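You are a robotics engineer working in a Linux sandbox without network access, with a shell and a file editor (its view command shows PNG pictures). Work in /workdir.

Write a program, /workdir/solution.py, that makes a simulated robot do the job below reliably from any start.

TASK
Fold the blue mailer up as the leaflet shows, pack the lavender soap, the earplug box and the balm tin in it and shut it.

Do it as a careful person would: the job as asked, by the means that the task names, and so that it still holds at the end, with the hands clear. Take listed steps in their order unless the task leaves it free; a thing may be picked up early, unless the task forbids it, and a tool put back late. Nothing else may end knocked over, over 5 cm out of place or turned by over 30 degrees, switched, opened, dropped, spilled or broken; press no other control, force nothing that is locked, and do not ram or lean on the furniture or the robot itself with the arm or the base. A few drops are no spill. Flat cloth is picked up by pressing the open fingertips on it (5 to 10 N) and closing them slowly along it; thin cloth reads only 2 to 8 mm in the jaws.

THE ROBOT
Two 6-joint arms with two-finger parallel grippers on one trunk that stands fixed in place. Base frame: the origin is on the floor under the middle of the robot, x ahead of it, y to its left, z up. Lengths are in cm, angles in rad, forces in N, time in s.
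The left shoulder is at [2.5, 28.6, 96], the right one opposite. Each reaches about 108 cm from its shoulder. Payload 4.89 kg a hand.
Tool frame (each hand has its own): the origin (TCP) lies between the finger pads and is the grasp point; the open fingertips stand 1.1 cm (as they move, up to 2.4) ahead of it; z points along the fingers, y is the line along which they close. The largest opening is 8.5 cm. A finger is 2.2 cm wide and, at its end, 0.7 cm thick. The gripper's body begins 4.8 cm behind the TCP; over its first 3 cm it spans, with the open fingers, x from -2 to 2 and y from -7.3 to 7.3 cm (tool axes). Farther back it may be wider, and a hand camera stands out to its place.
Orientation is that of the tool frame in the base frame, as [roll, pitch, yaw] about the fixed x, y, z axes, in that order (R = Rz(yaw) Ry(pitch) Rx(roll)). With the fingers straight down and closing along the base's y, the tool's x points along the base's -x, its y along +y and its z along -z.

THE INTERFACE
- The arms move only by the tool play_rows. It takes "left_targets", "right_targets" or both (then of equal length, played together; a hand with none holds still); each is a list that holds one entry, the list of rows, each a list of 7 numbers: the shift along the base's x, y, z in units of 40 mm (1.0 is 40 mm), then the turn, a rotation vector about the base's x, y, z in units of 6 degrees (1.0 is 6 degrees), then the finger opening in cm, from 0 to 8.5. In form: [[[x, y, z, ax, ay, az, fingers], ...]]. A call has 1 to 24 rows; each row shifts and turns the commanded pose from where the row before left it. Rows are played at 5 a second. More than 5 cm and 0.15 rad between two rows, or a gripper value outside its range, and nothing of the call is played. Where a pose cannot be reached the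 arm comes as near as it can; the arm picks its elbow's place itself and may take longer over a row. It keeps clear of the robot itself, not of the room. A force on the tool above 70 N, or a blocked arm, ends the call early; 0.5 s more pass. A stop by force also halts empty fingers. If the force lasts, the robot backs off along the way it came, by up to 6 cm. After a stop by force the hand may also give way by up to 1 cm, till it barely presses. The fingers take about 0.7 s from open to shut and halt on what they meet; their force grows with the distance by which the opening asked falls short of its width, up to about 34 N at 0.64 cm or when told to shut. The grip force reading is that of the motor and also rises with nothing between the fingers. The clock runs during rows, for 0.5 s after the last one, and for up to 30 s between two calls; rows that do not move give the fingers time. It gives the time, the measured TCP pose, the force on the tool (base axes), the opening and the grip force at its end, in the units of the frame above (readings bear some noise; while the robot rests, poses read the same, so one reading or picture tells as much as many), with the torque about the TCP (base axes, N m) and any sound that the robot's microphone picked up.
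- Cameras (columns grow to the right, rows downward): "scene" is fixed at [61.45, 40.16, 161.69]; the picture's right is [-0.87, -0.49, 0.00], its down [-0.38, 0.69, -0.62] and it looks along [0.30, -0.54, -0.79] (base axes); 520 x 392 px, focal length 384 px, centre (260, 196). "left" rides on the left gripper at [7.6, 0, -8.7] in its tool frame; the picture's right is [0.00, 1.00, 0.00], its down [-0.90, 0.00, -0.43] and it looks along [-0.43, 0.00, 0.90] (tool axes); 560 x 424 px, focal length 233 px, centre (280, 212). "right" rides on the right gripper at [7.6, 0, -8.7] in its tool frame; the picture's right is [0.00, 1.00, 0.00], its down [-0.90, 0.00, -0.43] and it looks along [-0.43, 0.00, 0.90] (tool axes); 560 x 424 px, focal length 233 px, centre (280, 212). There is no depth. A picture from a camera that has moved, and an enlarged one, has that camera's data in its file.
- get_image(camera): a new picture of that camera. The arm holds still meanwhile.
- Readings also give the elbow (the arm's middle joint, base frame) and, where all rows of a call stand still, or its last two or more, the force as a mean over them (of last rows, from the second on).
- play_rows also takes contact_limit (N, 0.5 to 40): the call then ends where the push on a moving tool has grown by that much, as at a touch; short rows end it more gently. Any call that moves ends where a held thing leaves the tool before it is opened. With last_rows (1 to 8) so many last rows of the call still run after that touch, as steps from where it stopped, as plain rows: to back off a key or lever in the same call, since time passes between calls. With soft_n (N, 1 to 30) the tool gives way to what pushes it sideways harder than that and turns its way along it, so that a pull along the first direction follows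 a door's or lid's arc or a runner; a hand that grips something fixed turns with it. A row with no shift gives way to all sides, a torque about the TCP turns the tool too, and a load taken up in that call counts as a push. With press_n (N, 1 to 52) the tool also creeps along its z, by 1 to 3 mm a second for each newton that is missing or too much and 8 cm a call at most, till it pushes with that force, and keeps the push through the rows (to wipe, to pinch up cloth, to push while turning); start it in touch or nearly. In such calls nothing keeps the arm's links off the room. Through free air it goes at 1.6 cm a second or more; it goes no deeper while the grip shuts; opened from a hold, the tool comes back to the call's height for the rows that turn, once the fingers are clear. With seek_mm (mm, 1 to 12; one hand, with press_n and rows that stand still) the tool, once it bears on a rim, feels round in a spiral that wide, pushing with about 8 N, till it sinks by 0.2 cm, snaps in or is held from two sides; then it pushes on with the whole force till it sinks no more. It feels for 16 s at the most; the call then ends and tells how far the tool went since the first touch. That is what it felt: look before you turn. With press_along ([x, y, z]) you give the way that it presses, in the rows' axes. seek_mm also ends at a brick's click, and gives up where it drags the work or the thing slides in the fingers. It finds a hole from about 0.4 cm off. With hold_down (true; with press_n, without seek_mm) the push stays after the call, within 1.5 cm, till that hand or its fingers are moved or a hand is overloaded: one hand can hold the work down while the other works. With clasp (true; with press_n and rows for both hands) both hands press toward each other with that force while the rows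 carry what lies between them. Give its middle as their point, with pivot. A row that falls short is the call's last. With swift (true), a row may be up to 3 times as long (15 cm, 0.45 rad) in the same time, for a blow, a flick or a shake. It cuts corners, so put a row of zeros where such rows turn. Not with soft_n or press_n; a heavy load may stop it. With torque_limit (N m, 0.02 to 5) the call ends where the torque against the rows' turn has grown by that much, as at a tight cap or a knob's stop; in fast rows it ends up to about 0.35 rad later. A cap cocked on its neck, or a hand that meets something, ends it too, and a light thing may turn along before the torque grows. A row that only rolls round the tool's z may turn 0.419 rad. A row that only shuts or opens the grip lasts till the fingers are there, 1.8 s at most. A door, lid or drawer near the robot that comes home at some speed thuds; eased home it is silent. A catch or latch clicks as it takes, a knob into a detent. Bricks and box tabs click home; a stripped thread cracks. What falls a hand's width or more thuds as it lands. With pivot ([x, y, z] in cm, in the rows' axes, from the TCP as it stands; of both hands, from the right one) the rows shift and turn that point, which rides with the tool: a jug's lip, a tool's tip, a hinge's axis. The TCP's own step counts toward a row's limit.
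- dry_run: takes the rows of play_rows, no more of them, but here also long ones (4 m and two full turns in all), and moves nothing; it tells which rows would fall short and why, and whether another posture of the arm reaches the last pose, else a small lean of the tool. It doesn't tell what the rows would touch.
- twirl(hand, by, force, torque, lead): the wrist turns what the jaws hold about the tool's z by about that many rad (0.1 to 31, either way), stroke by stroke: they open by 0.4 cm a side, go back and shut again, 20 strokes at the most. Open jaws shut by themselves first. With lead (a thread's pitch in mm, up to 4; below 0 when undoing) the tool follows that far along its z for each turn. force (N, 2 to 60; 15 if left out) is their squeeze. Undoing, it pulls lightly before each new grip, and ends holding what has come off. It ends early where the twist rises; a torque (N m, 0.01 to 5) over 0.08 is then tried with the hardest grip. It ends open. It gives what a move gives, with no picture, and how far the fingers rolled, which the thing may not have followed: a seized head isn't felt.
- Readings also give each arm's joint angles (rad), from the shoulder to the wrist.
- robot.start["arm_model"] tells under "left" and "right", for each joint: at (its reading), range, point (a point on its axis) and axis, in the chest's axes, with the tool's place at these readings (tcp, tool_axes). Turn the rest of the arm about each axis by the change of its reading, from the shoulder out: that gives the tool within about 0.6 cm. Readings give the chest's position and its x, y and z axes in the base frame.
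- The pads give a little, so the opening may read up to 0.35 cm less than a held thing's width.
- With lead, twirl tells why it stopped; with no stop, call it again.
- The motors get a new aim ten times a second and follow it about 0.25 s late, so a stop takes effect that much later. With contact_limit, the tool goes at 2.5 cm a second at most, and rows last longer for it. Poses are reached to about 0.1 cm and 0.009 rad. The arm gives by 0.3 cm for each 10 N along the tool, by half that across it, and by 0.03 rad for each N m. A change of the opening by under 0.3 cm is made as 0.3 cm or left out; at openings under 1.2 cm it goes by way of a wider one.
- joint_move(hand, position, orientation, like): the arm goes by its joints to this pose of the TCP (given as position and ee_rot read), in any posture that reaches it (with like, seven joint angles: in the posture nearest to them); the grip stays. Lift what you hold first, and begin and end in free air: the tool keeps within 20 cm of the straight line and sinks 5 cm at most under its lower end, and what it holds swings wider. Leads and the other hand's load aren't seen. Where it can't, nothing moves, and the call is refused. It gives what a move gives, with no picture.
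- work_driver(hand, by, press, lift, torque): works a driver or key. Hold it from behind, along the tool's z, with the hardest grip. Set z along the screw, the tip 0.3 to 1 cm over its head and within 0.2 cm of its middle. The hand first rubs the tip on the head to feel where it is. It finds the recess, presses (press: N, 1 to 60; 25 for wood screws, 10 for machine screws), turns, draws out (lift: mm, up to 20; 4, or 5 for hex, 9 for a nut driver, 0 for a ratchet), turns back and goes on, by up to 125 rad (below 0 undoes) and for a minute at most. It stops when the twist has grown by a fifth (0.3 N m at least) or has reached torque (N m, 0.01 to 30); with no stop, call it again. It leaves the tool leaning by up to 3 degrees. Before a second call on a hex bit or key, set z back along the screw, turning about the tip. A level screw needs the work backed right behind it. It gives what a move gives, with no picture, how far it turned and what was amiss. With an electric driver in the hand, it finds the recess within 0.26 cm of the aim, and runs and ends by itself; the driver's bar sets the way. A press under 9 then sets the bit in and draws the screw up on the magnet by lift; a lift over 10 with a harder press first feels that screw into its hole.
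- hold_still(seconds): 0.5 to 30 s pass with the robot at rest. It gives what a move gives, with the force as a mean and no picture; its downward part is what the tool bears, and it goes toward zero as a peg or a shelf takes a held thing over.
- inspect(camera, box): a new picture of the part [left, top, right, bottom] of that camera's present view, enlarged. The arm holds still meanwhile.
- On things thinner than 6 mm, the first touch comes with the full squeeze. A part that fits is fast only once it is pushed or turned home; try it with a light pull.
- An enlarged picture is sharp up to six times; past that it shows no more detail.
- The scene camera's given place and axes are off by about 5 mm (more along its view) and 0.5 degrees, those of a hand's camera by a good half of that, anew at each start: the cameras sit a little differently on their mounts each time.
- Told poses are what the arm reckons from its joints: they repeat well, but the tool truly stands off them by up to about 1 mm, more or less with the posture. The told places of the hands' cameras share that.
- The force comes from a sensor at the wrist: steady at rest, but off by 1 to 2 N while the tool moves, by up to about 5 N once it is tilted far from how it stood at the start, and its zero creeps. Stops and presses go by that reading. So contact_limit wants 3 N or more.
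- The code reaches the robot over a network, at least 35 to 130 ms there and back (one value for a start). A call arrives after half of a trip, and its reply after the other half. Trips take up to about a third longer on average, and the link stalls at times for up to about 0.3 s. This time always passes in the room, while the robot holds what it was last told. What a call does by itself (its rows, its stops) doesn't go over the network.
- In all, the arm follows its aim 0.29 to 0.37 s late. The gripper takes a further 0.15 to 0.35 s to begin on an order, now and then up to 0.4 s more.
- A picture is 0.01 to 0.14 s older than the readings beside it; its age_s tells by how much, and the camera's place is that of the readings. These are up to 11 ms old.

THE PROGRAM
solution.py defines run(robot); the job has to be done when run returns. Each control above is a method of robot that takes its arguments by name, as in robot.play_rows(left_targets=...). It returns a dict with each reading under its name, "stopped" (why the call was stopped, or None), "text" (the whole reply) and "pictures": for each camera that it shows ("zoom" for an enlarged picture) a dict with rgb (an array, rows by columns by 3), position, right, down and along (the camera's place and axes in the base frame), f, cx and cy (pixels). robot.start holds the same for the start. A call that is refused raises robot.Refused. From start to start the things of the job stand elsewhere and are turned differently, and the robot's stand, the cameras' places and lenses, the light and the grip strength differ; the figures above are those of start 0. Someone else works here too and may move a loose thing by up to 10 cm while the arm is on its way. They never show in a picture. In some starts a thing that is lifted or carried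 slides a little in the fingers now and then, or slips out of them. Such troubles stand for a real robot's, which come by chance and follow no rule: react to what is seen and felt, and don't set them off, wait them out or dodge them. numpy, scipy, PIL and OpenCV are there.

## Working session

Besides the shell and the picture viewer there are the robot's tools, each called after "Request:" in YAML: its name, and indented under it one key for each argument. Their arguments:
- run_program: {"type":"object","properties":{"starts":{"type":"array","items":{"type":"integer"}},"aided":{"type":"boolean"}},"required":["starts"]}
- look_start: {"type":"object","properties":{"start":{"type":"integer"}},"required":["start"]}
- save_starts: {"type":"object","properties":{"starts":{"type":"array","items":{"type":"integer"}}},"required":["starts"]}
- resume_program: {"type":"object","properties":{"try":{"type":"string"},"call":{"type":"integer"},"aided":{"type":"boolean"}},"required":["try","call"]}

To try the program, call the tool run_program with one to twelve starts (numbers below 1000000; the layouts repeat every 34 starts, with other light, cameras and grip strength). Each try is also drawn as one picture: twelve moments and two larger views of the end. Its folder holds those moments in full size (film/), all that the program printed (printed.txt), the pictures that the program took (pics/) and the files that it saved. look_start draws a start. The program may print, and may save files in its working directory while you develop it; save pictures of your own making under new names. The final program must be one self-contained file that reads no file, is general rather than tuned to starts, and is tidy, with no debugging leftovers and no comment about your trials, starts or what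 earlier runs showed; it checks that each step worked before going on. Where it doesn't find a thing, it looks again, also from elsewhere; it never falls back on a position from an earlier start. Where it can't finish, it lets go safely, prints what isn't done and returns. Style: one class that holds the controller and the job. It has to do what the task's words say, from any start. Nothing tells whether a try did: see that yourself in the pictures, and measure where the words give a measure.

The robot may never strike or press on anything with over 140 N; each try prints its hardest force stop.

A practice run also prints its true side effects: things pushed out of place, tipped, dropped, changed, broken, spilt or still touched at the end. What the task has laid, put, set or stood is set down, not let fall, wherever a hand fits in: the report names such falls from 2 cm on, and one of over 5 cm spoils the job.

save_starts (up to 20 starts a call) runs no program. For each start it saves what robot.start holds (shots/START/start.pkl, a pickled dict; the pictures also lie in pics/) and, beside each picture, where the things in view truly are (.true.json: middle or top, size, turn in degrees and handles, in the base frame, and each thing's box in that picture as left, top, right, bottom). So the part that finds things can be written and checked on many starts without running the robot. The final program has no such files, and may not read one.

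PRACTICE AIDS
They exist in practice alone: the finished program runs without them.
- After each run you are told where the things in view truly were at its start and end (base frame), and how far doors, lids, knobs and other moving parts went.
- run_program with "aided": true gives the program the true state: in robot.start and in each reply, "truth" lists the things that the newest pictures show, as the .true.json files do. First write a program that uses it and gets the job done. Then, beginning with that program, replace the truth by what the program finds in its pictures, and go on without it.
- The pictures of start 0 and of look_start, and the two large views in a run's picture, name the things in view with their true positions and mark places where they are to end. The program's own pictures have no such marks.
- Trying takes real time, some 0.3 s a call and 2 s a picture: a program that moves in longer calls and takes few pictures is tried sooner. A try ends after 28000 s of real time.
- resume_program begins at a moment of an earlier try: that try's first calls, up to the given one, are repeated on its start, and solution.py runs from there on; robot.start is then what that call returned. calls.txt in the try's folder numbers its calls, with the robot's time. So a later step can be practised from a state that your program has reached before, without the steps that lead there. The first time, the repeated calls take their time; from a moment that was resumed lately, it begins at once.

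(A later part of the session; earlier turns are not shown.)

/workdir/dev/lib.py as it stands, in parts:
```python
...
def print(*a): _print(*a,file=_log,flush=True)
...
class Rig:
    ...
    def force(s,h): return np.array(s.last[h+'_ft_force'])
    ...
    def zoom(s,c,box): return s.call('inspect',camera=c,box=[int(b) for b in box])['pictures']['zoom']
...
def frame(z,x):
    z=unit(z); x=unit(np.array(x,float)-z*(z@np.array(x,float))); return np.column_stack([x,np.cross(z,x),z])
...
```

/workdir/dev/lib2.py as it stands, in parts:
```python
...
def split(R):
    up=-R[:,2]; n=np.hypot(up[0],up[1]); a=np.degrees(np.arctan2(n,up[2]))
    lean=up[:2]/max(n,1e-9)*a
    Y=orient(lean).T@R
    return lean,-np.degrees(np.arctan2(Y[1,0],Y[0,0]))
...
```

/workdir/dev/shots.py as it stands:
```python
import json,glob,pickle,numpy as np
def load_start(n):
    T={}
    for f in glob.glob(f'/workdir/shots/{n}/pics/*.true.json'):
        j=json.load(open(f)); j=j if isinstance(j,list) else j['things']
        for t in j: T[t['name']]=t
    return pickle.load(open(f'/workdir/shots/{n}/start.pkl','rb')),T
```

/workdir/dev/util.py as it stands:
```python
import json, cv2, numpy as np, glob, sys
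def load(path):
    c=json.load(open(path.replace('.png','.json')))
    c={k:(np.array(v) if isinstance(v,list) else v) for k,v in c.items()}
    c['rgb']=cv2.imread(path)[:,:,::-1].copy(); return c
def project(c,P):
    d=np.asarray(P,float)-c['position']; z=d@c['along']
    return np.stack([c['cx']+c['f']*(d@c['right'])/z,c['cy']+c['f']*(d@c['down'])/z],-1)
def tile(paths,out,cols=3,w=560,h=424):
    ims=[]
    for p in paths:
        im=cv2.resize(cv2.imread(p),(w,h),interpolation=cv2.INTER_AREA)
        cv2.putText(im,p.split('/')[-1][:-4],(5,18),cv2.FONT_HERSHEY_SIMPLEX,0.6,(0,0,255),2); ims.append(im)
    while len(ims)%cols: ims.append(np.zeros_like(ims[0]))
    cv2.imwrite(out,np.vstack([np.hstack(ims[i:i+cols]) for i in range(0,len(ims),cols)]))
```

View /workdir/runs/003_start20/pics/005_zoom.png

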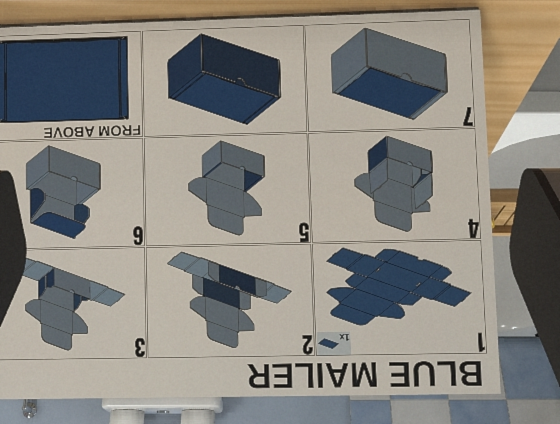

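View /workdir/runs/030_start20/film.png

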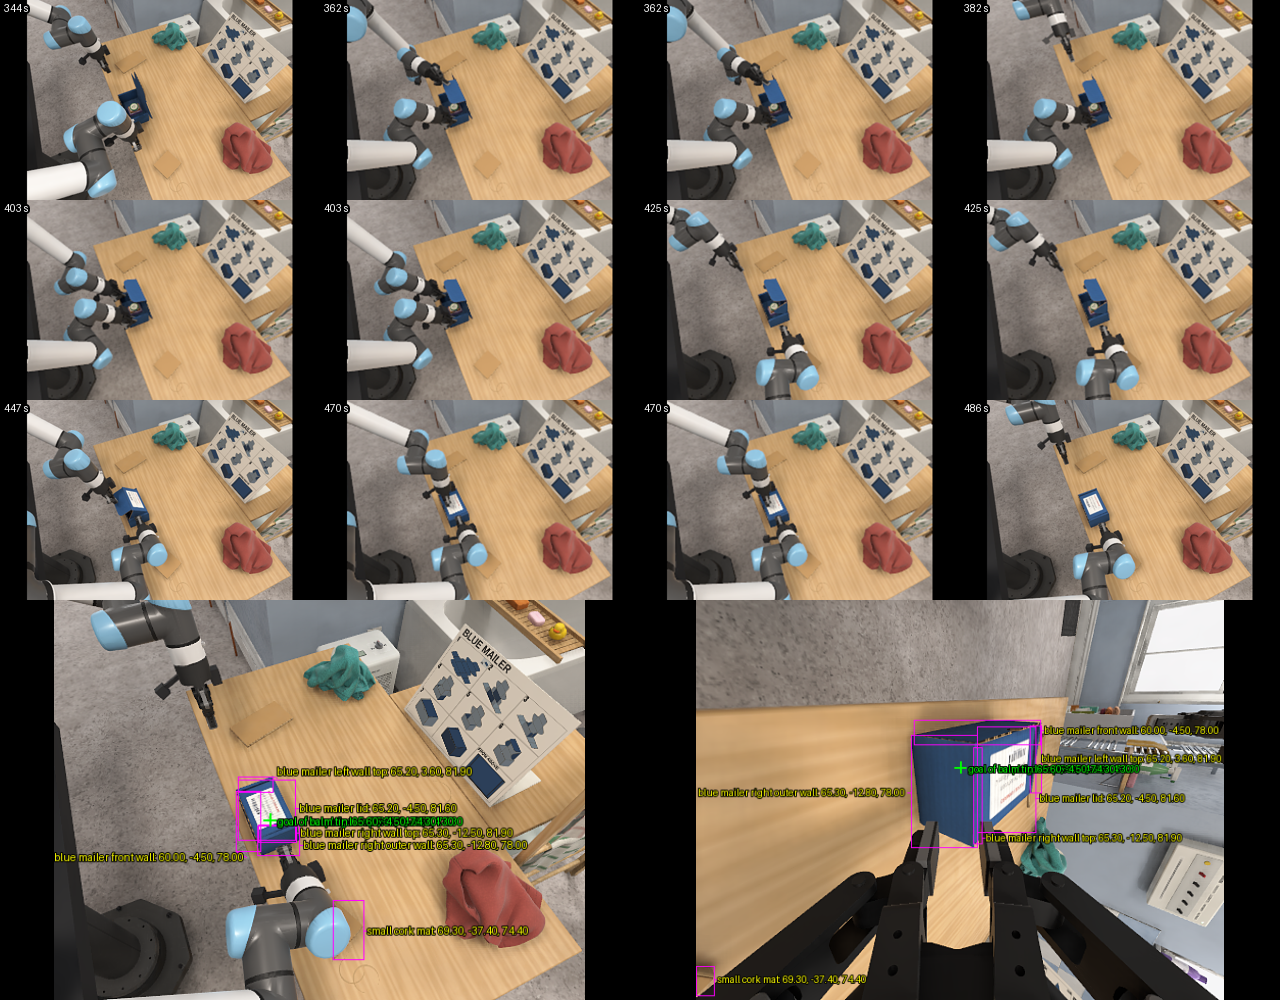

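View /workdir/view/sheet0.png

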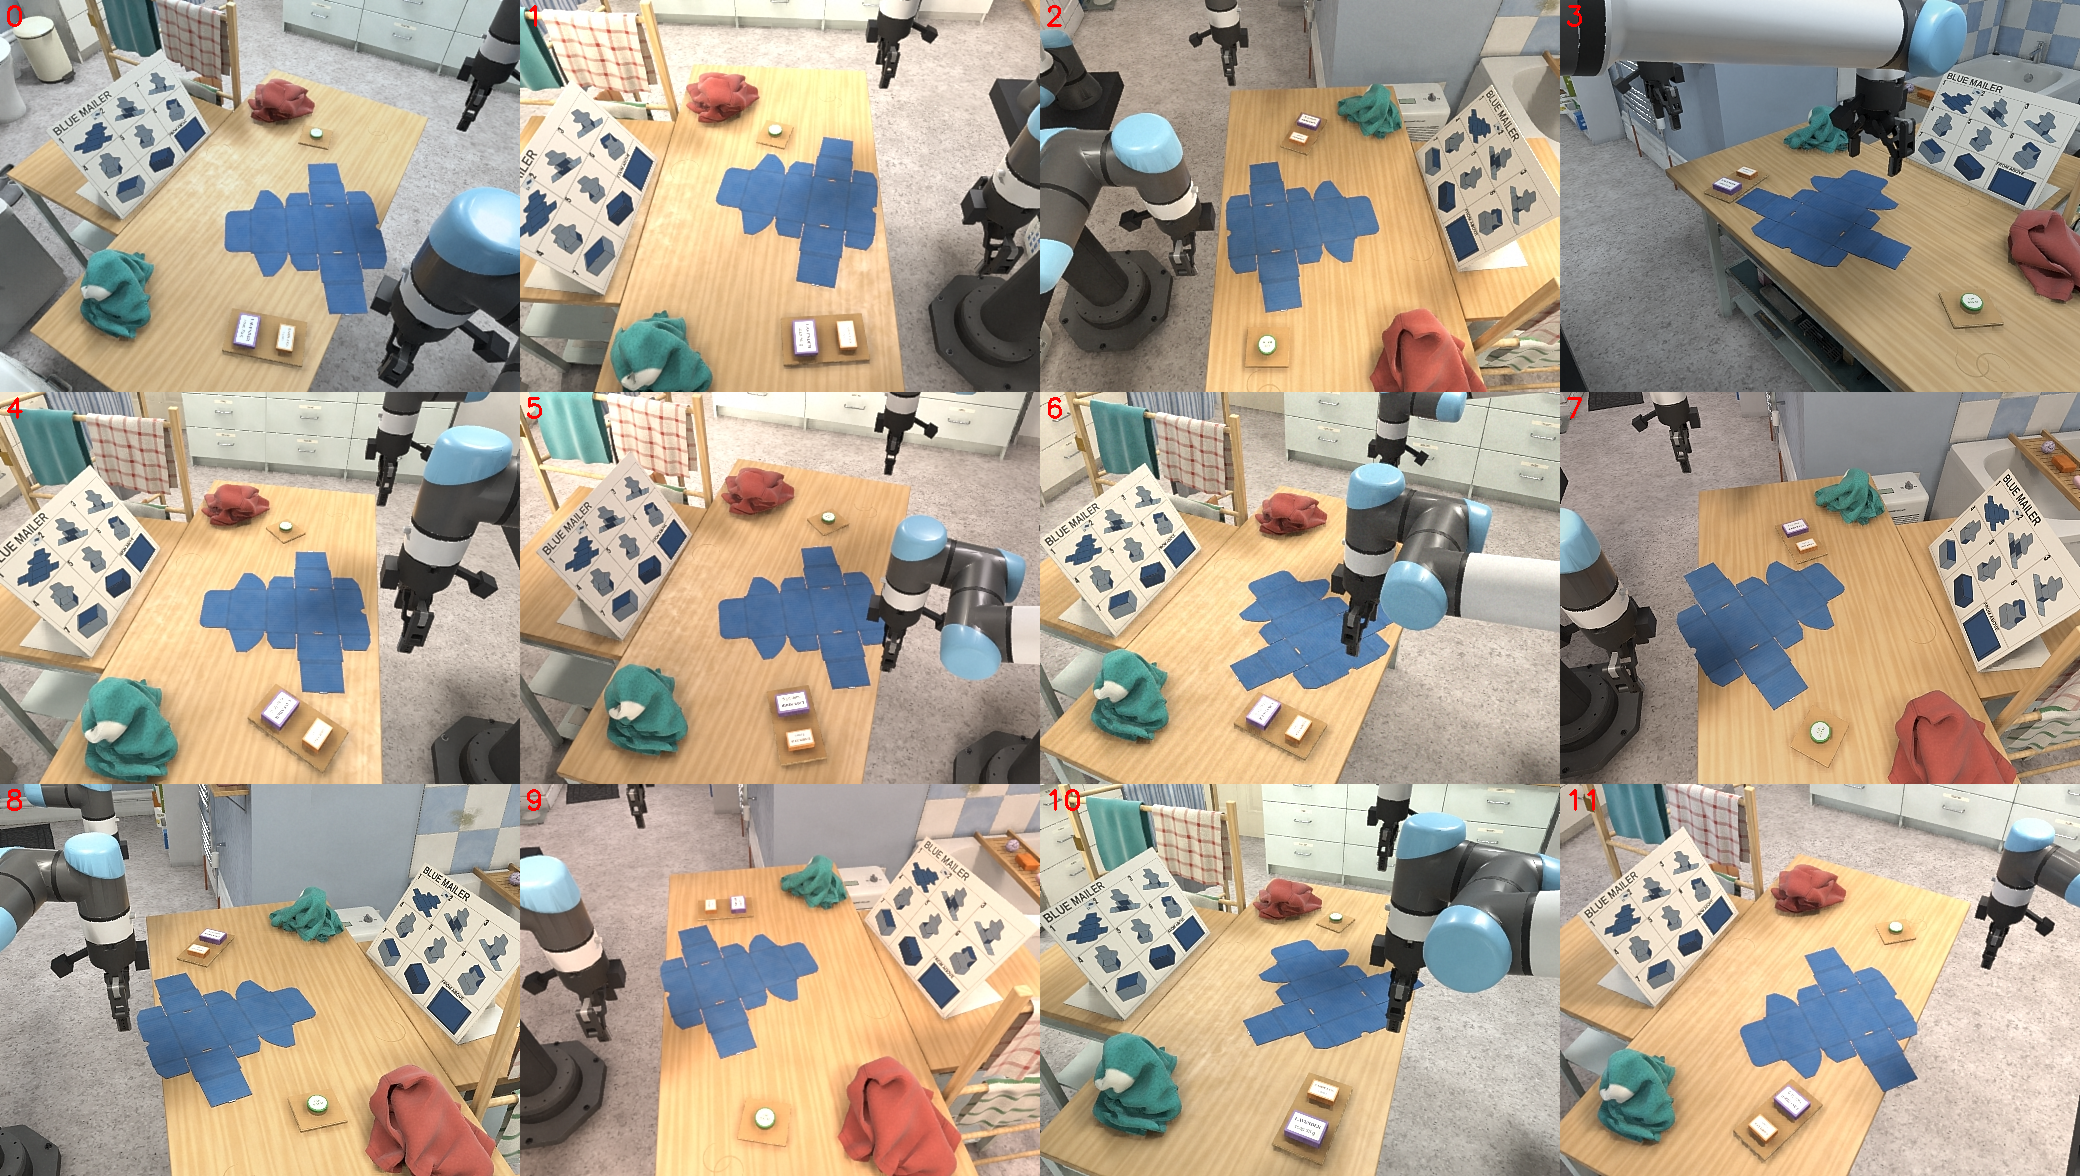

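```bash
cd /workdir && cat dev/mosaic.py; python3 - <<'E'
import sys; sys.path.insert(0,'dev')
from shots import *
S={}
for n in range(34):
    st,T=load_start(n)
    for k in ('blue mailer','lavender soap','earplug box','balm tin'):
        S.setdefault(k,set()).add((tuple(T[k]['size']),tuple(T[k]['foot_top_z'])))
    S.setdefault('names',set()).update(T)
    S.setdefault('chest',set()).add(tuple(np.round(st['chest position'],0)))
    S.setdefault('f',set()).add(tuple(round(st['pictures'][c]['f']) for c in ('left','right','scene')))
for k,v in S.items(): print(k,v)
print(st.keys()); print({k:v for k,v in st['pictures']['left'].items() if k!='rgb'})
E
grep -l . runs/*/pics/*.json | wc -l; for r in runs/*; do echo -n "$r:$(ls $r/pics | grep -c png) "; done
```

```text
import sys; sys.path.insert(0,'/workdir/dev')
from util import *
ps=sorted(glob.glob('runs/004_start20/pics/*zoom.png'))[:7]
a=np.radians(-88.2+90); C=np.array([73.8,-1.8,74.2]); U=np.array([np.cos(a),np.sin(a),0]); V=np.array([-np.sin(a),np.cos(a),0])
k=30
us=np.arange(32,-19,-1/k); vs=np.arange(26,-26,-1/k)
P=C+us[:,None,None]*U+vs[None,:,None]*V
out=np.zeros(P.shape,np.uint8); best=np.full(P.shape[:2],1e9)
for p in ps:
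    c=load(p); uv=project(c,P).astype(np.float32)
    im=cv2.remap(c['rgb'],uv[...,0]-.5,uv[...,1]-.5,cv2.INTER_LINEAR)
    d=np.maximum(abs(uv[...,0]-280)/280,abs(uv[...,1]-212)/212)
    m=(d<best)&(d<1); out[m]=im[m]; best[m]=d[m]
out=out[:,:,::-1].copy()
for u in range(-18,32,2):
    y=int((32-u)*k); cv2.line(out,(0,y),(out.shape[1],y),(0,255,255) if u%10==0 else (90,90,90),1); cv2.putText(out,str(u),(2,y-2),0,0.5,(0,0,255),1)
for v in range(-24,26,2):
    x=int((26-v)*k); cv2.line(out,(x,0),(x,out.shape[0]),(0,255,255) if v%10==0 else (90,90,90),1); cv2.putText(out,str(v),(x+2,14),0,0.5,(0,0,255),1)
cv2.imwrite('view/a.png',out)
blue mailer {((16.6, 10.3, 0.3), (74.0, 74.3))}
lavender soap {((7.0, 4.8, 1.8), (74.9, 76.7))}
earplug box {((5.6, 3.6, 1.7), (74.9, 76.6))}
balm tin {((4.3, 4.2, 1.7), (74.9, 76.6))}
names {'blue mailer right back ear', 'blue mailer lid', 'small cork mat', 'blue mailer right front ear', 'blue mailer', 'lavender soap', 'earplug box', 'blue mailer right wall top', 'blue mailer left lid wing', 'blue mailer left inner wall', 'blue mailer right outer wall', 'blue mailer left wall top', 'balm tin', 'blue mailer inside', 'blue mailer left outer wall', 'blue mailer left back ear', 'blue mailer back wall', 'blue mailer right lid wing', 'blue mailer left front ear', 'blue mailer front wall', 'long cork mat', 'blue mailer right inner wall'}
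chest {(np.float64(-0.0), np.float64(0.0), np.float64(96.0))}
f {(233, 233, 368), (233, 233, 432), (233, 233, 386), (233, 233, 392), (233, 233, 404), (233, 233, 410), (233, 233, 538), (233, 233, 422), (233, 233, 428), (233, 233, 425), (233, 233, 443), (233, 233, 400), (233, 233, 397), (233, 233, 406), (233, 233, 412), (233, 233, 418), (233, 233, 384), (233, 233, 387), (233, 233, 393), (233, 233, 518), (233, 233, 396), (233, 233, 411)}
dict_keys(['stopped', 'text', 't', 'left_position', 'left_ee_rot', 'left_ft_force', 'left_torque', 'left_gripper_width', 'left_grip_force', 'left_joint angles', 'left_elbow', 'right_position', 'right_ee_rot', 'right_ft_force', 'right_torque', 'right_gripper_width', 'right_grip_force', 'right_joint angles', 'right_elbow', 'chest position', 'chest axes', 'pictures', 'arm_model'])
{'position': array([ 47.3 ,  10.89, 108.29]), 'right': array([-6.e-04,  1.e+00, -8.e-04]), 'down': array([9.038e-01, 9.000e-04, 4.279e-01]), 'along': array([ 4.279e-01, -4.000e-04, -9.038e-01]), 'f': 232.6, 'cx': 280.0, 'cy': 212.0, 'age_s': 0.042}
178
runs/003_start20:7 runs/004_start20:24 runs/005_start20:6 runs/006_start20:6 runs/007_start20:6 runs/008_start20:7 runs/009_start20:4 runs/010_start20:7 runs/011_start20:7 runs/012_start20:7 runs/013_start20:8 runs/014_start20:4 runs/015_start20:2 runs/016_start20:7 runs/017_start20:7 runs/018_start20:8 runs/019_start20:7 runs/020_start20:0 runs/021_start20:15 runs/022_start20:7 runs/023_start20:1 runs/024_start20:8 runs/025_start20:5 runs/026_start20:3 runs/027_start20:4 runs/028_start20:2 runs/029_start20:4 runs/030_start20:5 ls: cannot access 'runs/020_start20/pics': No such file or directory
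```

```bash
cd /workdir && cat > /tmp/m.py <<'E'
import sys; sys.path.insert(0,'/workdir/dev')
from util import *
ps=sorted(glob.glob('runs/004_start20/pics/*zoom.png'))[:7]
a=np.radians(-88.2+90); C=np.array([73.8,-1.8,74.3]); U=np.array([np.cos(a),np.sin(a),0]); V=np.array([-np.sin(a),np.cos(a),0])
k=40
us=np.arange(31,3,-1/k); vs=np.arange(16,-16,-1/k)
P=C+us[:,None,None]*U+vs[None,:,None]*V
out=np.zeros(P.shape,np.uint8); best=np.full(P.shape[:2],1e9)
for p in ps:
    c=load(p); uv=project(c,P).astype(np.float32)
    im=cv2.remap(c['rgb'],uv[...,0]-.5,uv[...,1]-.5,cv2.INTER_LINEAR)
    d=np.maximum(abs(uv[...,0]-280)/280,abs(uv[...,1]-212)/212)
    m=(d<best)&(d<1); out[m]=im[m]; best[m]=d[m]
blue=(out[...,2].astype(int)-out[...,0])>10
for u in np.arange(13.1,22.6,0.5):
    row=blue[int((31-u)*k)]; i=np.nonzero(row)[0]; print('%.1f %.2f %.2f'%(u,vs[i[0]],vs[i[-1]]))
out=out[:,:,::-1].copy()
for u in range(4,32,2):
    y=int((31-u)*k); cv2.line(out,(0,y),(out.shape[1],y),(90,90,90),1); cv2.putText(out,str(u),(2,y-2),0,0.5,(0,0,255),1)
for v in range(-16,18,2):
    x=int((16-v)*k); cv2.line(out,(x,0),(x,out.shape[0]),(90,90,90),1); cv2.putText(out,str(v),(x+2,14),0,0.5,(0,0,255),1)
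cv2.imwrite('view/a.png',out)
E
python3 /tmp/m.py
```

```text
13.1 7.67 -8.43
13.6 7.97 -9.08
14.1 9.37 -10.40
14.6 10.30 -11.28
15.1 10.97 -11.98
15.6 11.57 -12.58
16.1 12.12 -13.10
16.6 12.60 -13.58
17.1 13.05 -14.03
17.6 13.47 -14.43
18.1 13.57 -12.83
18.6 13.57 -13.05
19.1 13.57 -13.25
19.6 13.55 -13.48
20.1 13.52 -13.68
20.6 12.17 -12.95
21.1 10.77 -11.58
21.6 9.37 -10.18
22.1 7.92 -8.78
22.6 6.80 -7.80
```

View /workdir/view/a.png

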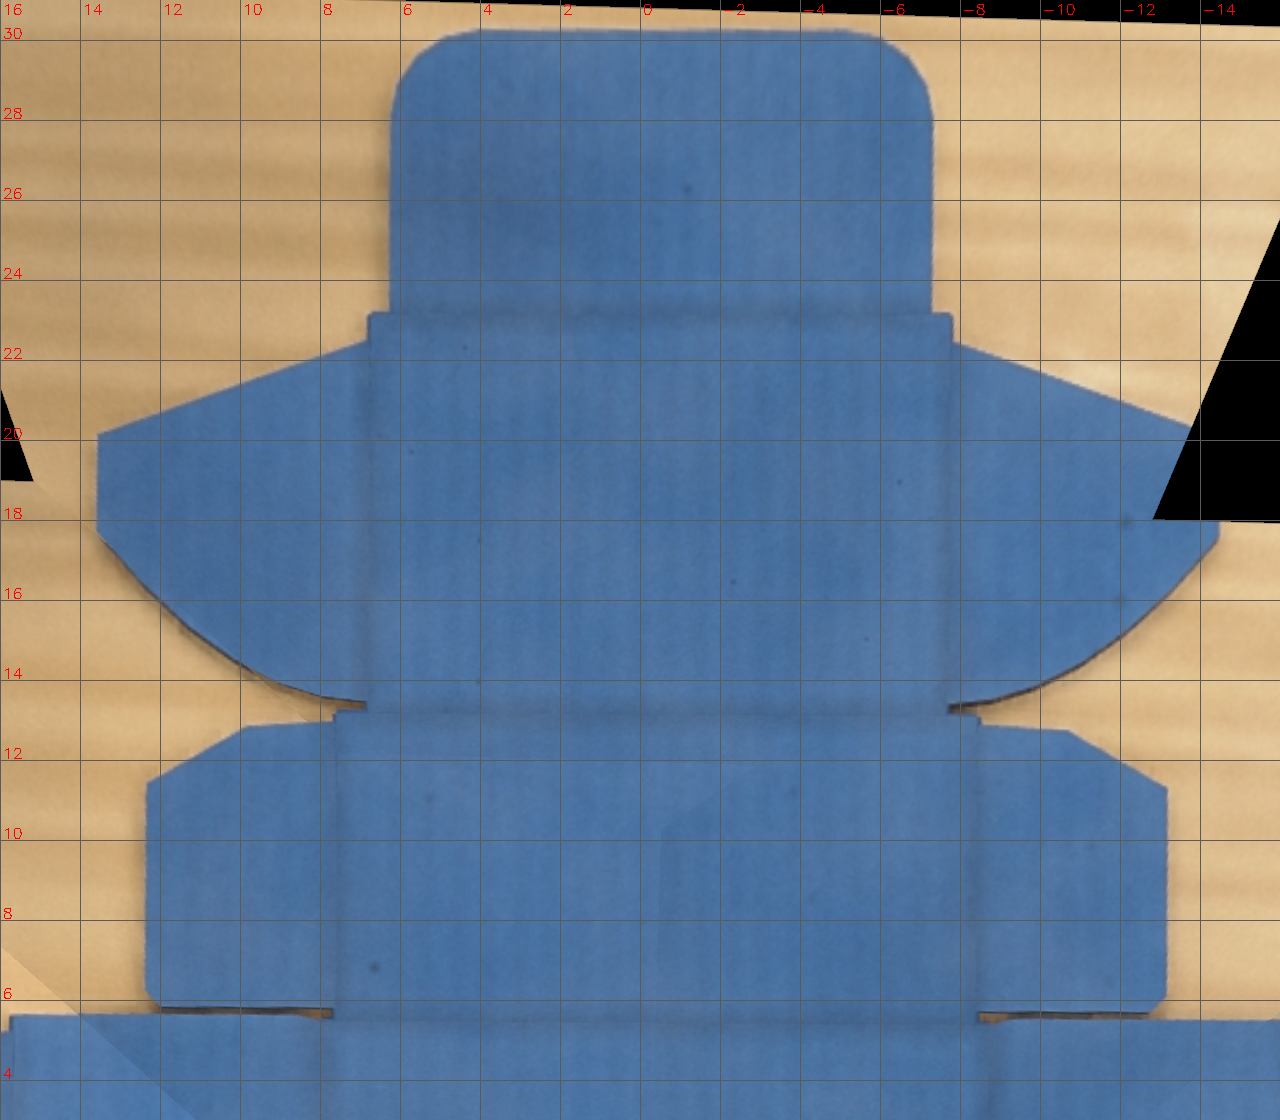

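```bash
cd /workdir && cat > /tmp/g.py <<'E'
import sys; sys.path.insert(0,'/workdir/dev')
from util import *; from shots import *
rows=[]
for n in range(34):
    st,T=load_start(n); c=st['pictures']['scene']; row=[]
    for k in ('lavender soap','earplug box','balm tin'):
        p=np.array(T[k]['centre']); g=np.arange(-7,7,1/7)
        P=np.stack(np.broadcast_arrays(p[0]-g[:,None],p[1]-g[None],76.65),-1); uv=project(c,P).astype(np.float32)
        row.append(cv2.remap(c['rgb'],uv[...,0]-.5,uv[...,1]-.5,cv2.INTER_LINEAR))
    rows.append(np.hstack(row))
rows.append(0*rows[0])
cv2.imwrite('view/a.png',np.vstack([np.hstack(rows[i:i+5]) for i in range(0,35,5)])[:,:,::-1])
E
python3 /tmp/g.py
```

```text
(no output)
```

View /workdir/view/a.png

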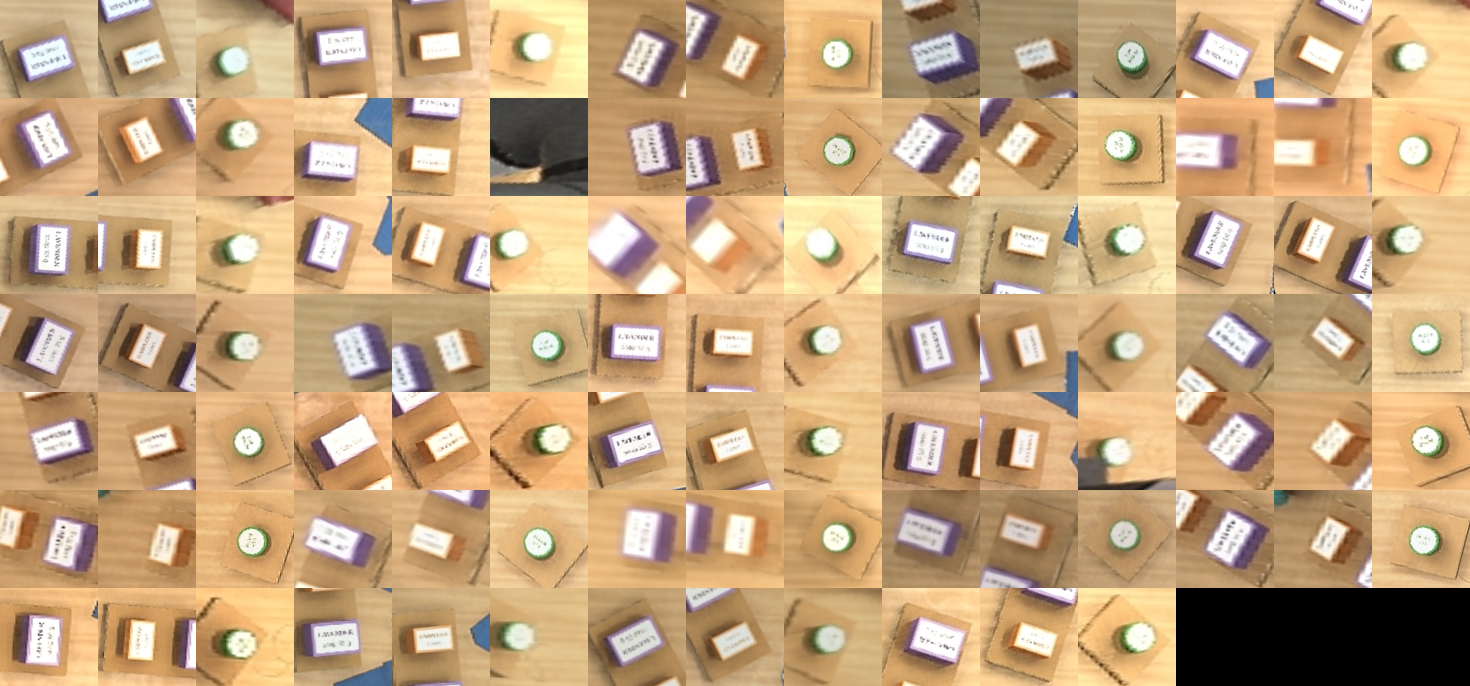

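```bash
mkdir -p /workdir/dev/src && cd /workdir/dev/src && cat > a_head.py <<'E'
"""Folds the blue mailer, packs the soap, the earplug box and the balm tin in it and shuts it.

Lengths are in cm, angles in degrees. The mailer's frame has its origin on the table under the middle
of the base: u runs from the front wall to the back wall, v to the left, z up. A hand's pose is
(position of the TCP, rotation, opening) in the robot's base frame.

The blank is folded with its front overhanging the table's edge, where a finger can get under the card.
The card springs back, so each crease is bent well past the angle at which it is to stay.
"""
import itertools

import cv2
import numpy as np
from scipy.optimize import least_squares
from scipy.spatial.transform import Rotation

SIDE = {"left": 1, "right": -1}
OTHER = {"left": "right", "right": "left"}
UP = np.array([0.0, 0.0, 1.0])
FINGERS_DOWN = np.diag([-1.0, 1.0, -1.0])
OPEN = 8.5

TABLE_HEIGHT = 74.0
CARD = 0.3
FOLDING_INSET = 3.1  # of the base's middle from the table's edge
PACKING_INSET = 8.0
MAT_RADIUS = 7.3  # a disc this wide round each of the goods covers its mat

# length, width, height and hue, in the order of packing
GOODS = {
    "lavender soap": (7.0, 4.8, 1.8, 270),
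    "earplug box": (5.6, 3.6, 1.7, 28),
    "balm tin": (4.3, 4.3, 1.7, 125),
}


def blank_panels():
    """Gives each panel of the flat blank: its parent, a point on its crease, the way out and its outline."""
    def whole(half):
        return half + [(u, -v) for u, v in reversed(half)]

    def strip(near, far, half_near, half_far):
        return [(-half_near, near), (half_near, near), (half_far, far), (-half_far, far)]

    ear = [(5.45, 8.05), (12.6, 8.05), (12.5, 10.3), (11.1, 12.75), (5.9, 12.75), (5.5, 12.4)]
    wing = [(13.1, 7.3), (22.2, 7.3), (19.85, 14.05), (17.4, 14.05), (15.8, 12.6), (14.8, 11.5), (13.8, 9.9),
            (13.3, 8.6)]
    panels = {
        "base": (None, (0, 0), (1, 0), whole([(-5.15, 8.3), (5.15, 8.3)])),
        "front wall": ("base", (-5.15, 0), (-1, 0),
                       whole([(-11.85, 0.3), (-12.3, 0.9), (-12.85, 1.05), (-12.85, 8.05), (-5.15, 8.05)])),
        "back wall": ("base", (5.15, 0), (1, 0), whole([(5.15, 8.05), (12.9, 8.05)])),
        "lid": ("back wall", (12.9, 0), (1, 0), whole([(12.9, 7.3), (22.85, 7.3)])),
        "flap": ("lid", (22.85, 0), (1, 0),
                 whole([(22.85, 6.8), (27.6, 6.8), (28.7, 6.47), (29.62, 5.55), (29.95, 4.4)])),
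    }
    for side, k in SIDE.items():
        for name, parent, crease, outline in [
            ("front ear", "front wall", 8.05, [(-u, v) for u, v in ear]),
            ("back ear", "back wall", 8.05, ear),
            ("wing", "lid", 7.3, wing),
            ("outer wall", "base", 8.3, strip(8.3, 16.1, 5.3, 5.3)),
            ("wall top", f"{side} outer wall", 16.1, strip(16.1, 16.7, 4.95, 4.95)),
            ("inner wall", f"{side} wall top", 16.7, strip(16.7, 24.25, 4.95, 4.6)),
        ]:
            panels[f"{side} {name}"] = (parent, (0, k * crease), (0, k), [(u, k * v) for u, v in outline])
    return panels


PANELS = blank_panels()


def blank_samples():
    """Gives the corners, points along the rims and points within the faces, as rows (panel, u, v, ...).

    A rim's row also holds the way out of its panel."""
    corners, rims, faces = [], [], []
    for index, (_, _, _, outline) in enumerate(PANELS.values()):
        outline = np.float32(outline)
        sense = np.sign(cv2.contourArea(outline, oriented=True))
        corners += [(index, *corner) for corner in outline]
        for a, b in zip(outline, np.roll(outline, -1, axis=0)):
            length = np.linalg.norm(b - a)
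            out = sense * np.array([b[1] - a[1], a[0] - b[0]]) / length
            count = int(length / 0.7)
            rims += [(index, *(a + (b - a) * (i + 0.5) / count), *out) for i in range(count)]
        grid = [np.arange(low + 0.8, high, 2.0) for low, high in zip(outline.min(0), outline.max(0))]
        faces += [(index, u, v) for u, v in itertools.product(*grid)
                  if cv2.pointPolygonTest(outline, (float(u), float(v)), False) > 0]
    return np.array(corners), np.array(rims), np.array(faces)


CORNERS, RIMS, FACES = blank_samples()


def vec(*values):
    return np.array(values, float)


def unit(vector):
    return np.asarray(vector, float) / np.linalg.norm(vector)


def sind(angle):
    return np.sin(np.radians(angle))


def cosd(angle):
    return np.cos(np.radians(angle))


def wrap(angle, period=360):
    return (angle + period / 2) % period - period / 2


def span(start, end, count):
    """Gives even steps from start, which is left out, to end."""
    return np.linspace(start, end, count + 1)[1:]


def turned(rotation_vector):
    return Rotation.from_rotvec(rotation_vector, degrees=True).as_matrix()


def turn_between(before, after):
    return Rotation.from_matrix(after @ before.T).as_rotvec(degrees=True)


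def orient(lean=(0, 0), yaw=0):
    """Gives the rotation of a hand whose body leans toward +x and +y; at yaw 0 its camera faces the robot."""
    return turned([-lean[1], lean[0], 0]) @ turned(yaw * UP) @ FINGERS_DOWN


def lean_and_yaw(rotation):
    body = -rotation[:, 2]
    level = max(np.hypot(body[0], body[1]), 1e-9)
    lean = body[:2] / level * np.degrees(np.arctan2(level, body[2]))
    rest = orient(lean).T @ rotation
    return lean, -np.degrees(np.arctan2(rest[1, 0], rest[0, 0]))


def finger_reach(opening):
    """Gives how far the fingertips stand ahead of the TCP."""
    return np.sqrt(5.75 ** 2 - (opening / 2 - 0.57) ** 2) - 3.32


def arm_posture(hand, position, rotation):
    """Gives the places of the arm's joints for a pose, its wrist's roll and whether the pose is in easy reach."""
    k = SIDE[hand]
    shoulder, z = vec(6, 42 * k, 96), rotation[:, 2]
    wrist = position - 24.2 * z
    x, y, _ = wrist - shoulder
    heading = np.degrees(np.arctan2(y, x) + np.arcsin(13.4 * k / np.hypot(x, y)))
    ahead, across = vec(cosd(heading), sind(heading), 0), vec(-sind(heading), cosd(heading), 0)
    link = unit(np.cross(z, across))
    knuckle = wrist - 10 * link
    out, up = (knuckle - shoulder) @ ahead, knuckle[2] - shoulder[2]
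    bend = np.arccos(np.clip((out ** 2 + up ** 2 - 42.5 ** 2 - 39.2 ** 2) / (2 * 42.5 * 39.2), -1, 1))
    lift = np.arctan2(out, up) - np.arctan2(39.2 * np.sin(bend), 42.5 + 39.2 * np.cos(bend))
    elbow = shoulder + 42.5 * (np.sin(lift) * ahead + np.cos(lift) * UP)
    roll = np.degrees(np.arctan2(-rotation[:, 0] @ np.cross(z, link), -rotation[:, 0] @ link))
    easy = np.hypot(out, up) < 81.4 and bend < 2.66 and knuckle[0] > 22.5 and abs(z @ across) < 0.97 and abs(roll) < 172
    joints = [wrist, knuckle, knuckle + 13.4 * k * across, elbow]
    return {"joints": joints, "middle yaw": heading - roll, "easy": easy}


def arm_spheres(hand, pose):
    """Gives rows (x, y, z, radius) that cover the fingers (the first ten), the hand and the forearm."""
    position, rotation, opening = pose
    tip, half = finger_reach(opening), opening / 2
    finger = [(half + 0.4, tip - 0.9, 1.1), (half + 0.7, tip - 2.6, 1.3), (half + 1.2, tip - 4.5, 1.7),
              (3 + half / 2, -4.2, 2), (4.6, -6.3, 2.2)]
    body = [(0, -8.5, 4), (0, -12, 4.4), (0, -16, 4.4), (0, -20, 4.8), (8, -9.2, 2.2), (5, -11, 1.5), (-4.5, -10.5, 2.2)]
    spheres = np.array([(0, k * y, z, r) for k in (1, -1) for y, z, r in finger] + [(x, 0, z, r) for x, z, r in body])
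    spheres[:, :3] = position + spheres[:, :3] @ rotation.T
    joints = arm_posture(hand, position, rotation)["joints"]
    links = [(*(a + (b - a) * i / count), 5 if i else 5.8)
             for a, b, count in zip(joints, joints[1:], (2, 2, 7)) for i in range(count)]
    return np.vstack([spheres, links])


def project(picture, points):
    """Gives the columns and rows at which points show in a picture."""
    local = (points - picture["position"]) @ picture["axes"]
    depth = np.maximum(local[..., 2:], 1e-3)
    return picture["f"] * local[..., :2] / depth + picture["centre"]


def sample(image, pixels, outside=0.0):
    """Gives an image's values at an array (m, n, 2) of places between its pixels."""
    pixels = np.float32(np.clip(pixels, -1e4, 1e4))
    return cv2.remap(image, pixels[..., 0], pixels[..., 1], cv2.INTER_LINEAR, borderValue=outside)


def panel_frames(place, table, angles):
    """Gives the rotations and shifts that take each panel from the flat blank to the base frame."""
    frames = {None: (turned(place[2] * UP), vec(place[0], place[1], table + CARD / 2))}
    for (name, (parent, crease, out, _)), angle in zip(PANELS.items(), angles):
        rotation, shift = frames[parent]
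        crease, out = vec(*crease, 0), vec(*out, 0)
        along = vec(out[1], -out[0], 0)
        fold = (np.outer(along, along) + np.outer(cosd(angle) * out + sind(angle) * UP, out)
                + np.outer(cosd(angle) * UP - sind(angle) * out, UP))
        frames[name] = (rotation @ fold, shift + rotation @ (crease - fold @ crease))
    return tuple(np.array([frames[name][i] for name in PANELS]) for i in (0, 1))


def panel_points(frames, samples, eye):
    """Gives where rows (panel, u, v) lie, each on the face of its panel that is turned to the eye."""
    rotations, shifts = (part[samples[:, 0].astype(int)] for part in frames)
    points = shifts + rotations[:, :, 0] * samples[:, 1:2] + rotations[:, :, 1] * samples[:, 2:3]
    normals = rotations[:, :, 2]
    return points + normals * CARD / 2 * np.sign(np.sum((eye - points) * normals, axis=1, keepdims=True))


def silhouette(picture, frames):
    mask = np.zeros(picture["card"].shape, np.float32)
    points = panel_points(frames, CORNERS, picture["position"])
    ahead = (points - picture["position"]) @ picture["axes"][:, 2] > 1
    pixels = project(picture, points)
    for index in range(len(PANELS)):
        own = CORNERS[:, 0] == index
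        if ahead[own].all():
            cv2.fillPoly(mask, [np.int32(pixels[own] * 8)], 1.0, shift=3)
    return mask


E
cat > b_control.py <<'E'
class MailerJob:
    """Holds the arms' controller, what is known of the table and the mailer, and the steps of the job.

    A step that finds something amiss raises RuntimeError."""

    def __init__(self, robot):
        self.robot = robot
        self.reading = dict(robot.start)
        self.aim = {hand: self.pose(hand) for hand in SIDE}
        self.mounts = {hand: np.zeros(6) for hand in SIDE}  # each camera's shift and turn on its mount
        self.table = TABLE_HEIGHT
        self.edge = 0.0
        self.place = np.zeros(3)  # the mailer's x, y and turn
        self.angles = dict.fromkeys(PANELS, 0.0)
        self.goods = {}  # x, y, top and yaw of those that were seen on the table
        self.packed = []
        self.locked = set()

    # ----- Control -----

    def call(self, control, **arguments):
        reply = getattr(self.robot, control)(**arguments)
        self.reading.update(reply)
        return reply

    def wait(self, seconds):
        self.call("hold_still", seconds=seconds)

    def pose(self, hand):
        rotation = Rotation.from_euler("xyz", self.reading[f"{hand}_ee_rot"]).as_matrix()
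        return vec(*self.reading[f"{hand}_position"]), rotation, float(np.clip(self.width(hand), 0, OPEN))

    def width(self, hand):
        return self.reading[f"{hand}_gripper_width"]

    def press(self, hand):
        """Gives the force with which the hand bears down."""
        return self.reading[f"{hand}_ft_force"][2]

    def tips(self, point, lean=(0, 0), yaw=0, opening=0, face=None, rim=None, rotation=None, place=None):
        """Gives the pose that has the middle of the fingertips at a point of the mailer's frame.

        With face, a normal, the fingers are shifted along it till they just touch the plane through the
        point; rim, a direction and a distance, tells where that plane ends."""
        rotation = orient(lean, yaw) if rotation is None else rotation
        point = vec(*point)
        if face is not None:
            back = np.arange(0, 5.01 if rim else 0.7, 0.1)
            half = opening / 2 + np.interp(back, [0, 0.55, 0.6, 3, 5], [0.75, 0.75, 1.4, 1.45, 3.2])
            hull = np.vstack([np.c_[0 * back + x, k * half, -back] for x in (-1.1, 1.1) for k in (-1, 1)]) @ rotation.T
            if rim:
                hull = hull[hull @ rim[0] <= rim[1]]
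            point = point - unit(face) * (hull @ unit(face)).min()
        x, y, turn = self.place if place is None else place
        axes = turned(turn * UP)
        tip = vec(x, y, self.table) + axes @ point
        return tip - axes @ rotation[:, 2] * finger_reach(opening), axes @ rotation, opening

    def inner_pad(self, hand, point, lean, opening):
        """Gives the pose in which the finger nearer to the mailer's middle has its pad's end at the point."""
        rotation = orient(lean)
        return self.tips(vec(*point) + SIDE[hand] * rotation[:, 1] * opening / 2, lean, opening=opening)

    def rows_through(self, paths, step):
        """Cuts the hands' paths into poses a row apart, with yaws that keep the wrists inside their range."""
        def coordinates(hand, pose):
            lean, yaw = lean_and_yaw(pose[1])
            roll = arm_posture(hand, *pose[:2])["middle yaw"]
            return np.r_[pose[0], lean, roll + wrap(yaw - roll)]

        rows = [{hand: self.aim[hand] for hand in paths}]
        for index in range(max(map(len, paths.values()))):
            goals = {hand: path[min(index, len(path) - 1)] for hand, path in paths.items()}
            legs = {hand: (coordinates(hand, rows[-1][hand]), coordinates(hand, goals[hand])) for hand in paths}
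            count = 1
            for a, b in legs.values():
                turn = np.linalg.norm(turn_between(orient(a[3:5], a[5]), orient(*np.split(a + (b - a) / 10, [3, 5])[1:])))
                count = max(count, int(np.ceil(max(np.linalg.norm((b - a)[:3]) / step, 10 * turn / 7.3) - 1e-6)))
            for share in span(0, 1, count):
                between = {hand: a + (b - a) * share for hand, (a, b) in legs.items()}
                rows.append({hand: (c[:3], orient(c[3:5], c[5]), goals[hand][2]) for hand, c in between.items()})
        return rows

    def check_clear(self, poses):
        """Refuses poses that are out of reach, or bring an arm against the table or the other arm."""
        spheres = {hand: arm_spheres(hand, pose) for hand, pose in {**self.aim, **poses}.items()}
        for hand, pose in poses.items():
            x, _, z, radius = spheres[hand][13:].T
            if not arm_posture(hand, *pose[:2])["easy"]:
                raise RuntimeError(f"the {hand} arm can't reach there")
            if np.min(np.hypot(np.maximum(self.edge - x, 0), np.maximum(z - self.table, 0)) - radius) < 1:
                raise RuntimeError(f"the {hand} arm would meet the table")
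        left, right = spheres["left"][:, None], spheres["right"][None]
        if np.min(np.linalg.norm((left - right)[..., :3], axis=2) - (left + right)[..., 3]) < -0.5:
            raise RuntimeError("the arms would meet")

    def move(self, paths, step=4.5, touch=None):
        """Takes each hand in paths through its list of poses, by at most step a row; gives the replies' text.

        With touch the move ends where the push has grown by that force."""
        rows = self.rows_through(paths, step)
        for poses in rows[1:]:
            self.check_clear(poses)
        text = ""
        for first in range(0, len(rows) - 1, 24):
            part = rows[first:first + 25]
            arguments = {"contact_limit": touch} if touch else {}
            for hand in paths:
                arguments[f"{hand}_targets"] = [[
                    np.r_[(b[hand][0] - a[hand][0]) / 4, turn_between(a[hand][1], b[hand][1]) / 6, b[hand][2]].tolist()
                    for a, b in zip(part, part[1:])]]
            reply = self.call("play_rows", **arguments)
            text += reply["text"]
            self.aim.update(part[-1])
            if reply["stopped"] or "out of reach" in reply["text"]:
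                self.aim.update({hand: (*self.pose(hand)[:2], self.aim[hand][2]) for hand in paths})
                if "left the tool" in str(reply["stopped"]) or (touch and reply["stopped"]):
                    break
                raise RuntimeError(f"a move ended early: {reply['stopped'] or 'out of reach'}")
        return text

    def push(self, hand, path, step=1.0, limit=12):
        """Pushes card along a path and gives up where it jams."""
        self.move({hand: path}, step, touch=limit)
        if self.reading["stopped"]:
            raise RuntimeError("the card jams")

    def grip(self, hand, opening):
        """Opens or shuts the fingers where they are; gives their width."""
        self.move({hand: [(*self.aim[hand][:2], opening)] * 5})
        return self.width(hand)

    def lookout(self, hand):
        """Gives a pose beside and above the mailer from which the hand's camera sees all of it."""
        k = SIDE[hand]
        return self.tips((-2, k * 26, 24), (0, k * 55), k * 90, place=(*self.place[:2], 0))

    def withdraw(self):
        """Frees both hands of the card, backs them out along their fingers and takes them to their lookouts."""
        for hand in SIDE:
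            position, rotation, width = self.pose(hand)
            if np.linalg.norm(position - self.lookout(hand)[0]) > 1:
                opening = min(OPEN, width + 1.5) if width > 0.15 else 0
                self.grip(hand, opening)
                position, rotation, _ = self.aim[hand]
                back = position - 8 * rotation[:, 2]
                self.move({hand: [(back, rotation, opening), (vec(*back[:2], self.table + 24), rotation, opening)]}, 2)
                self.move({hand: [self.lookout(hand)]})

E
```

```text
(no output)
```

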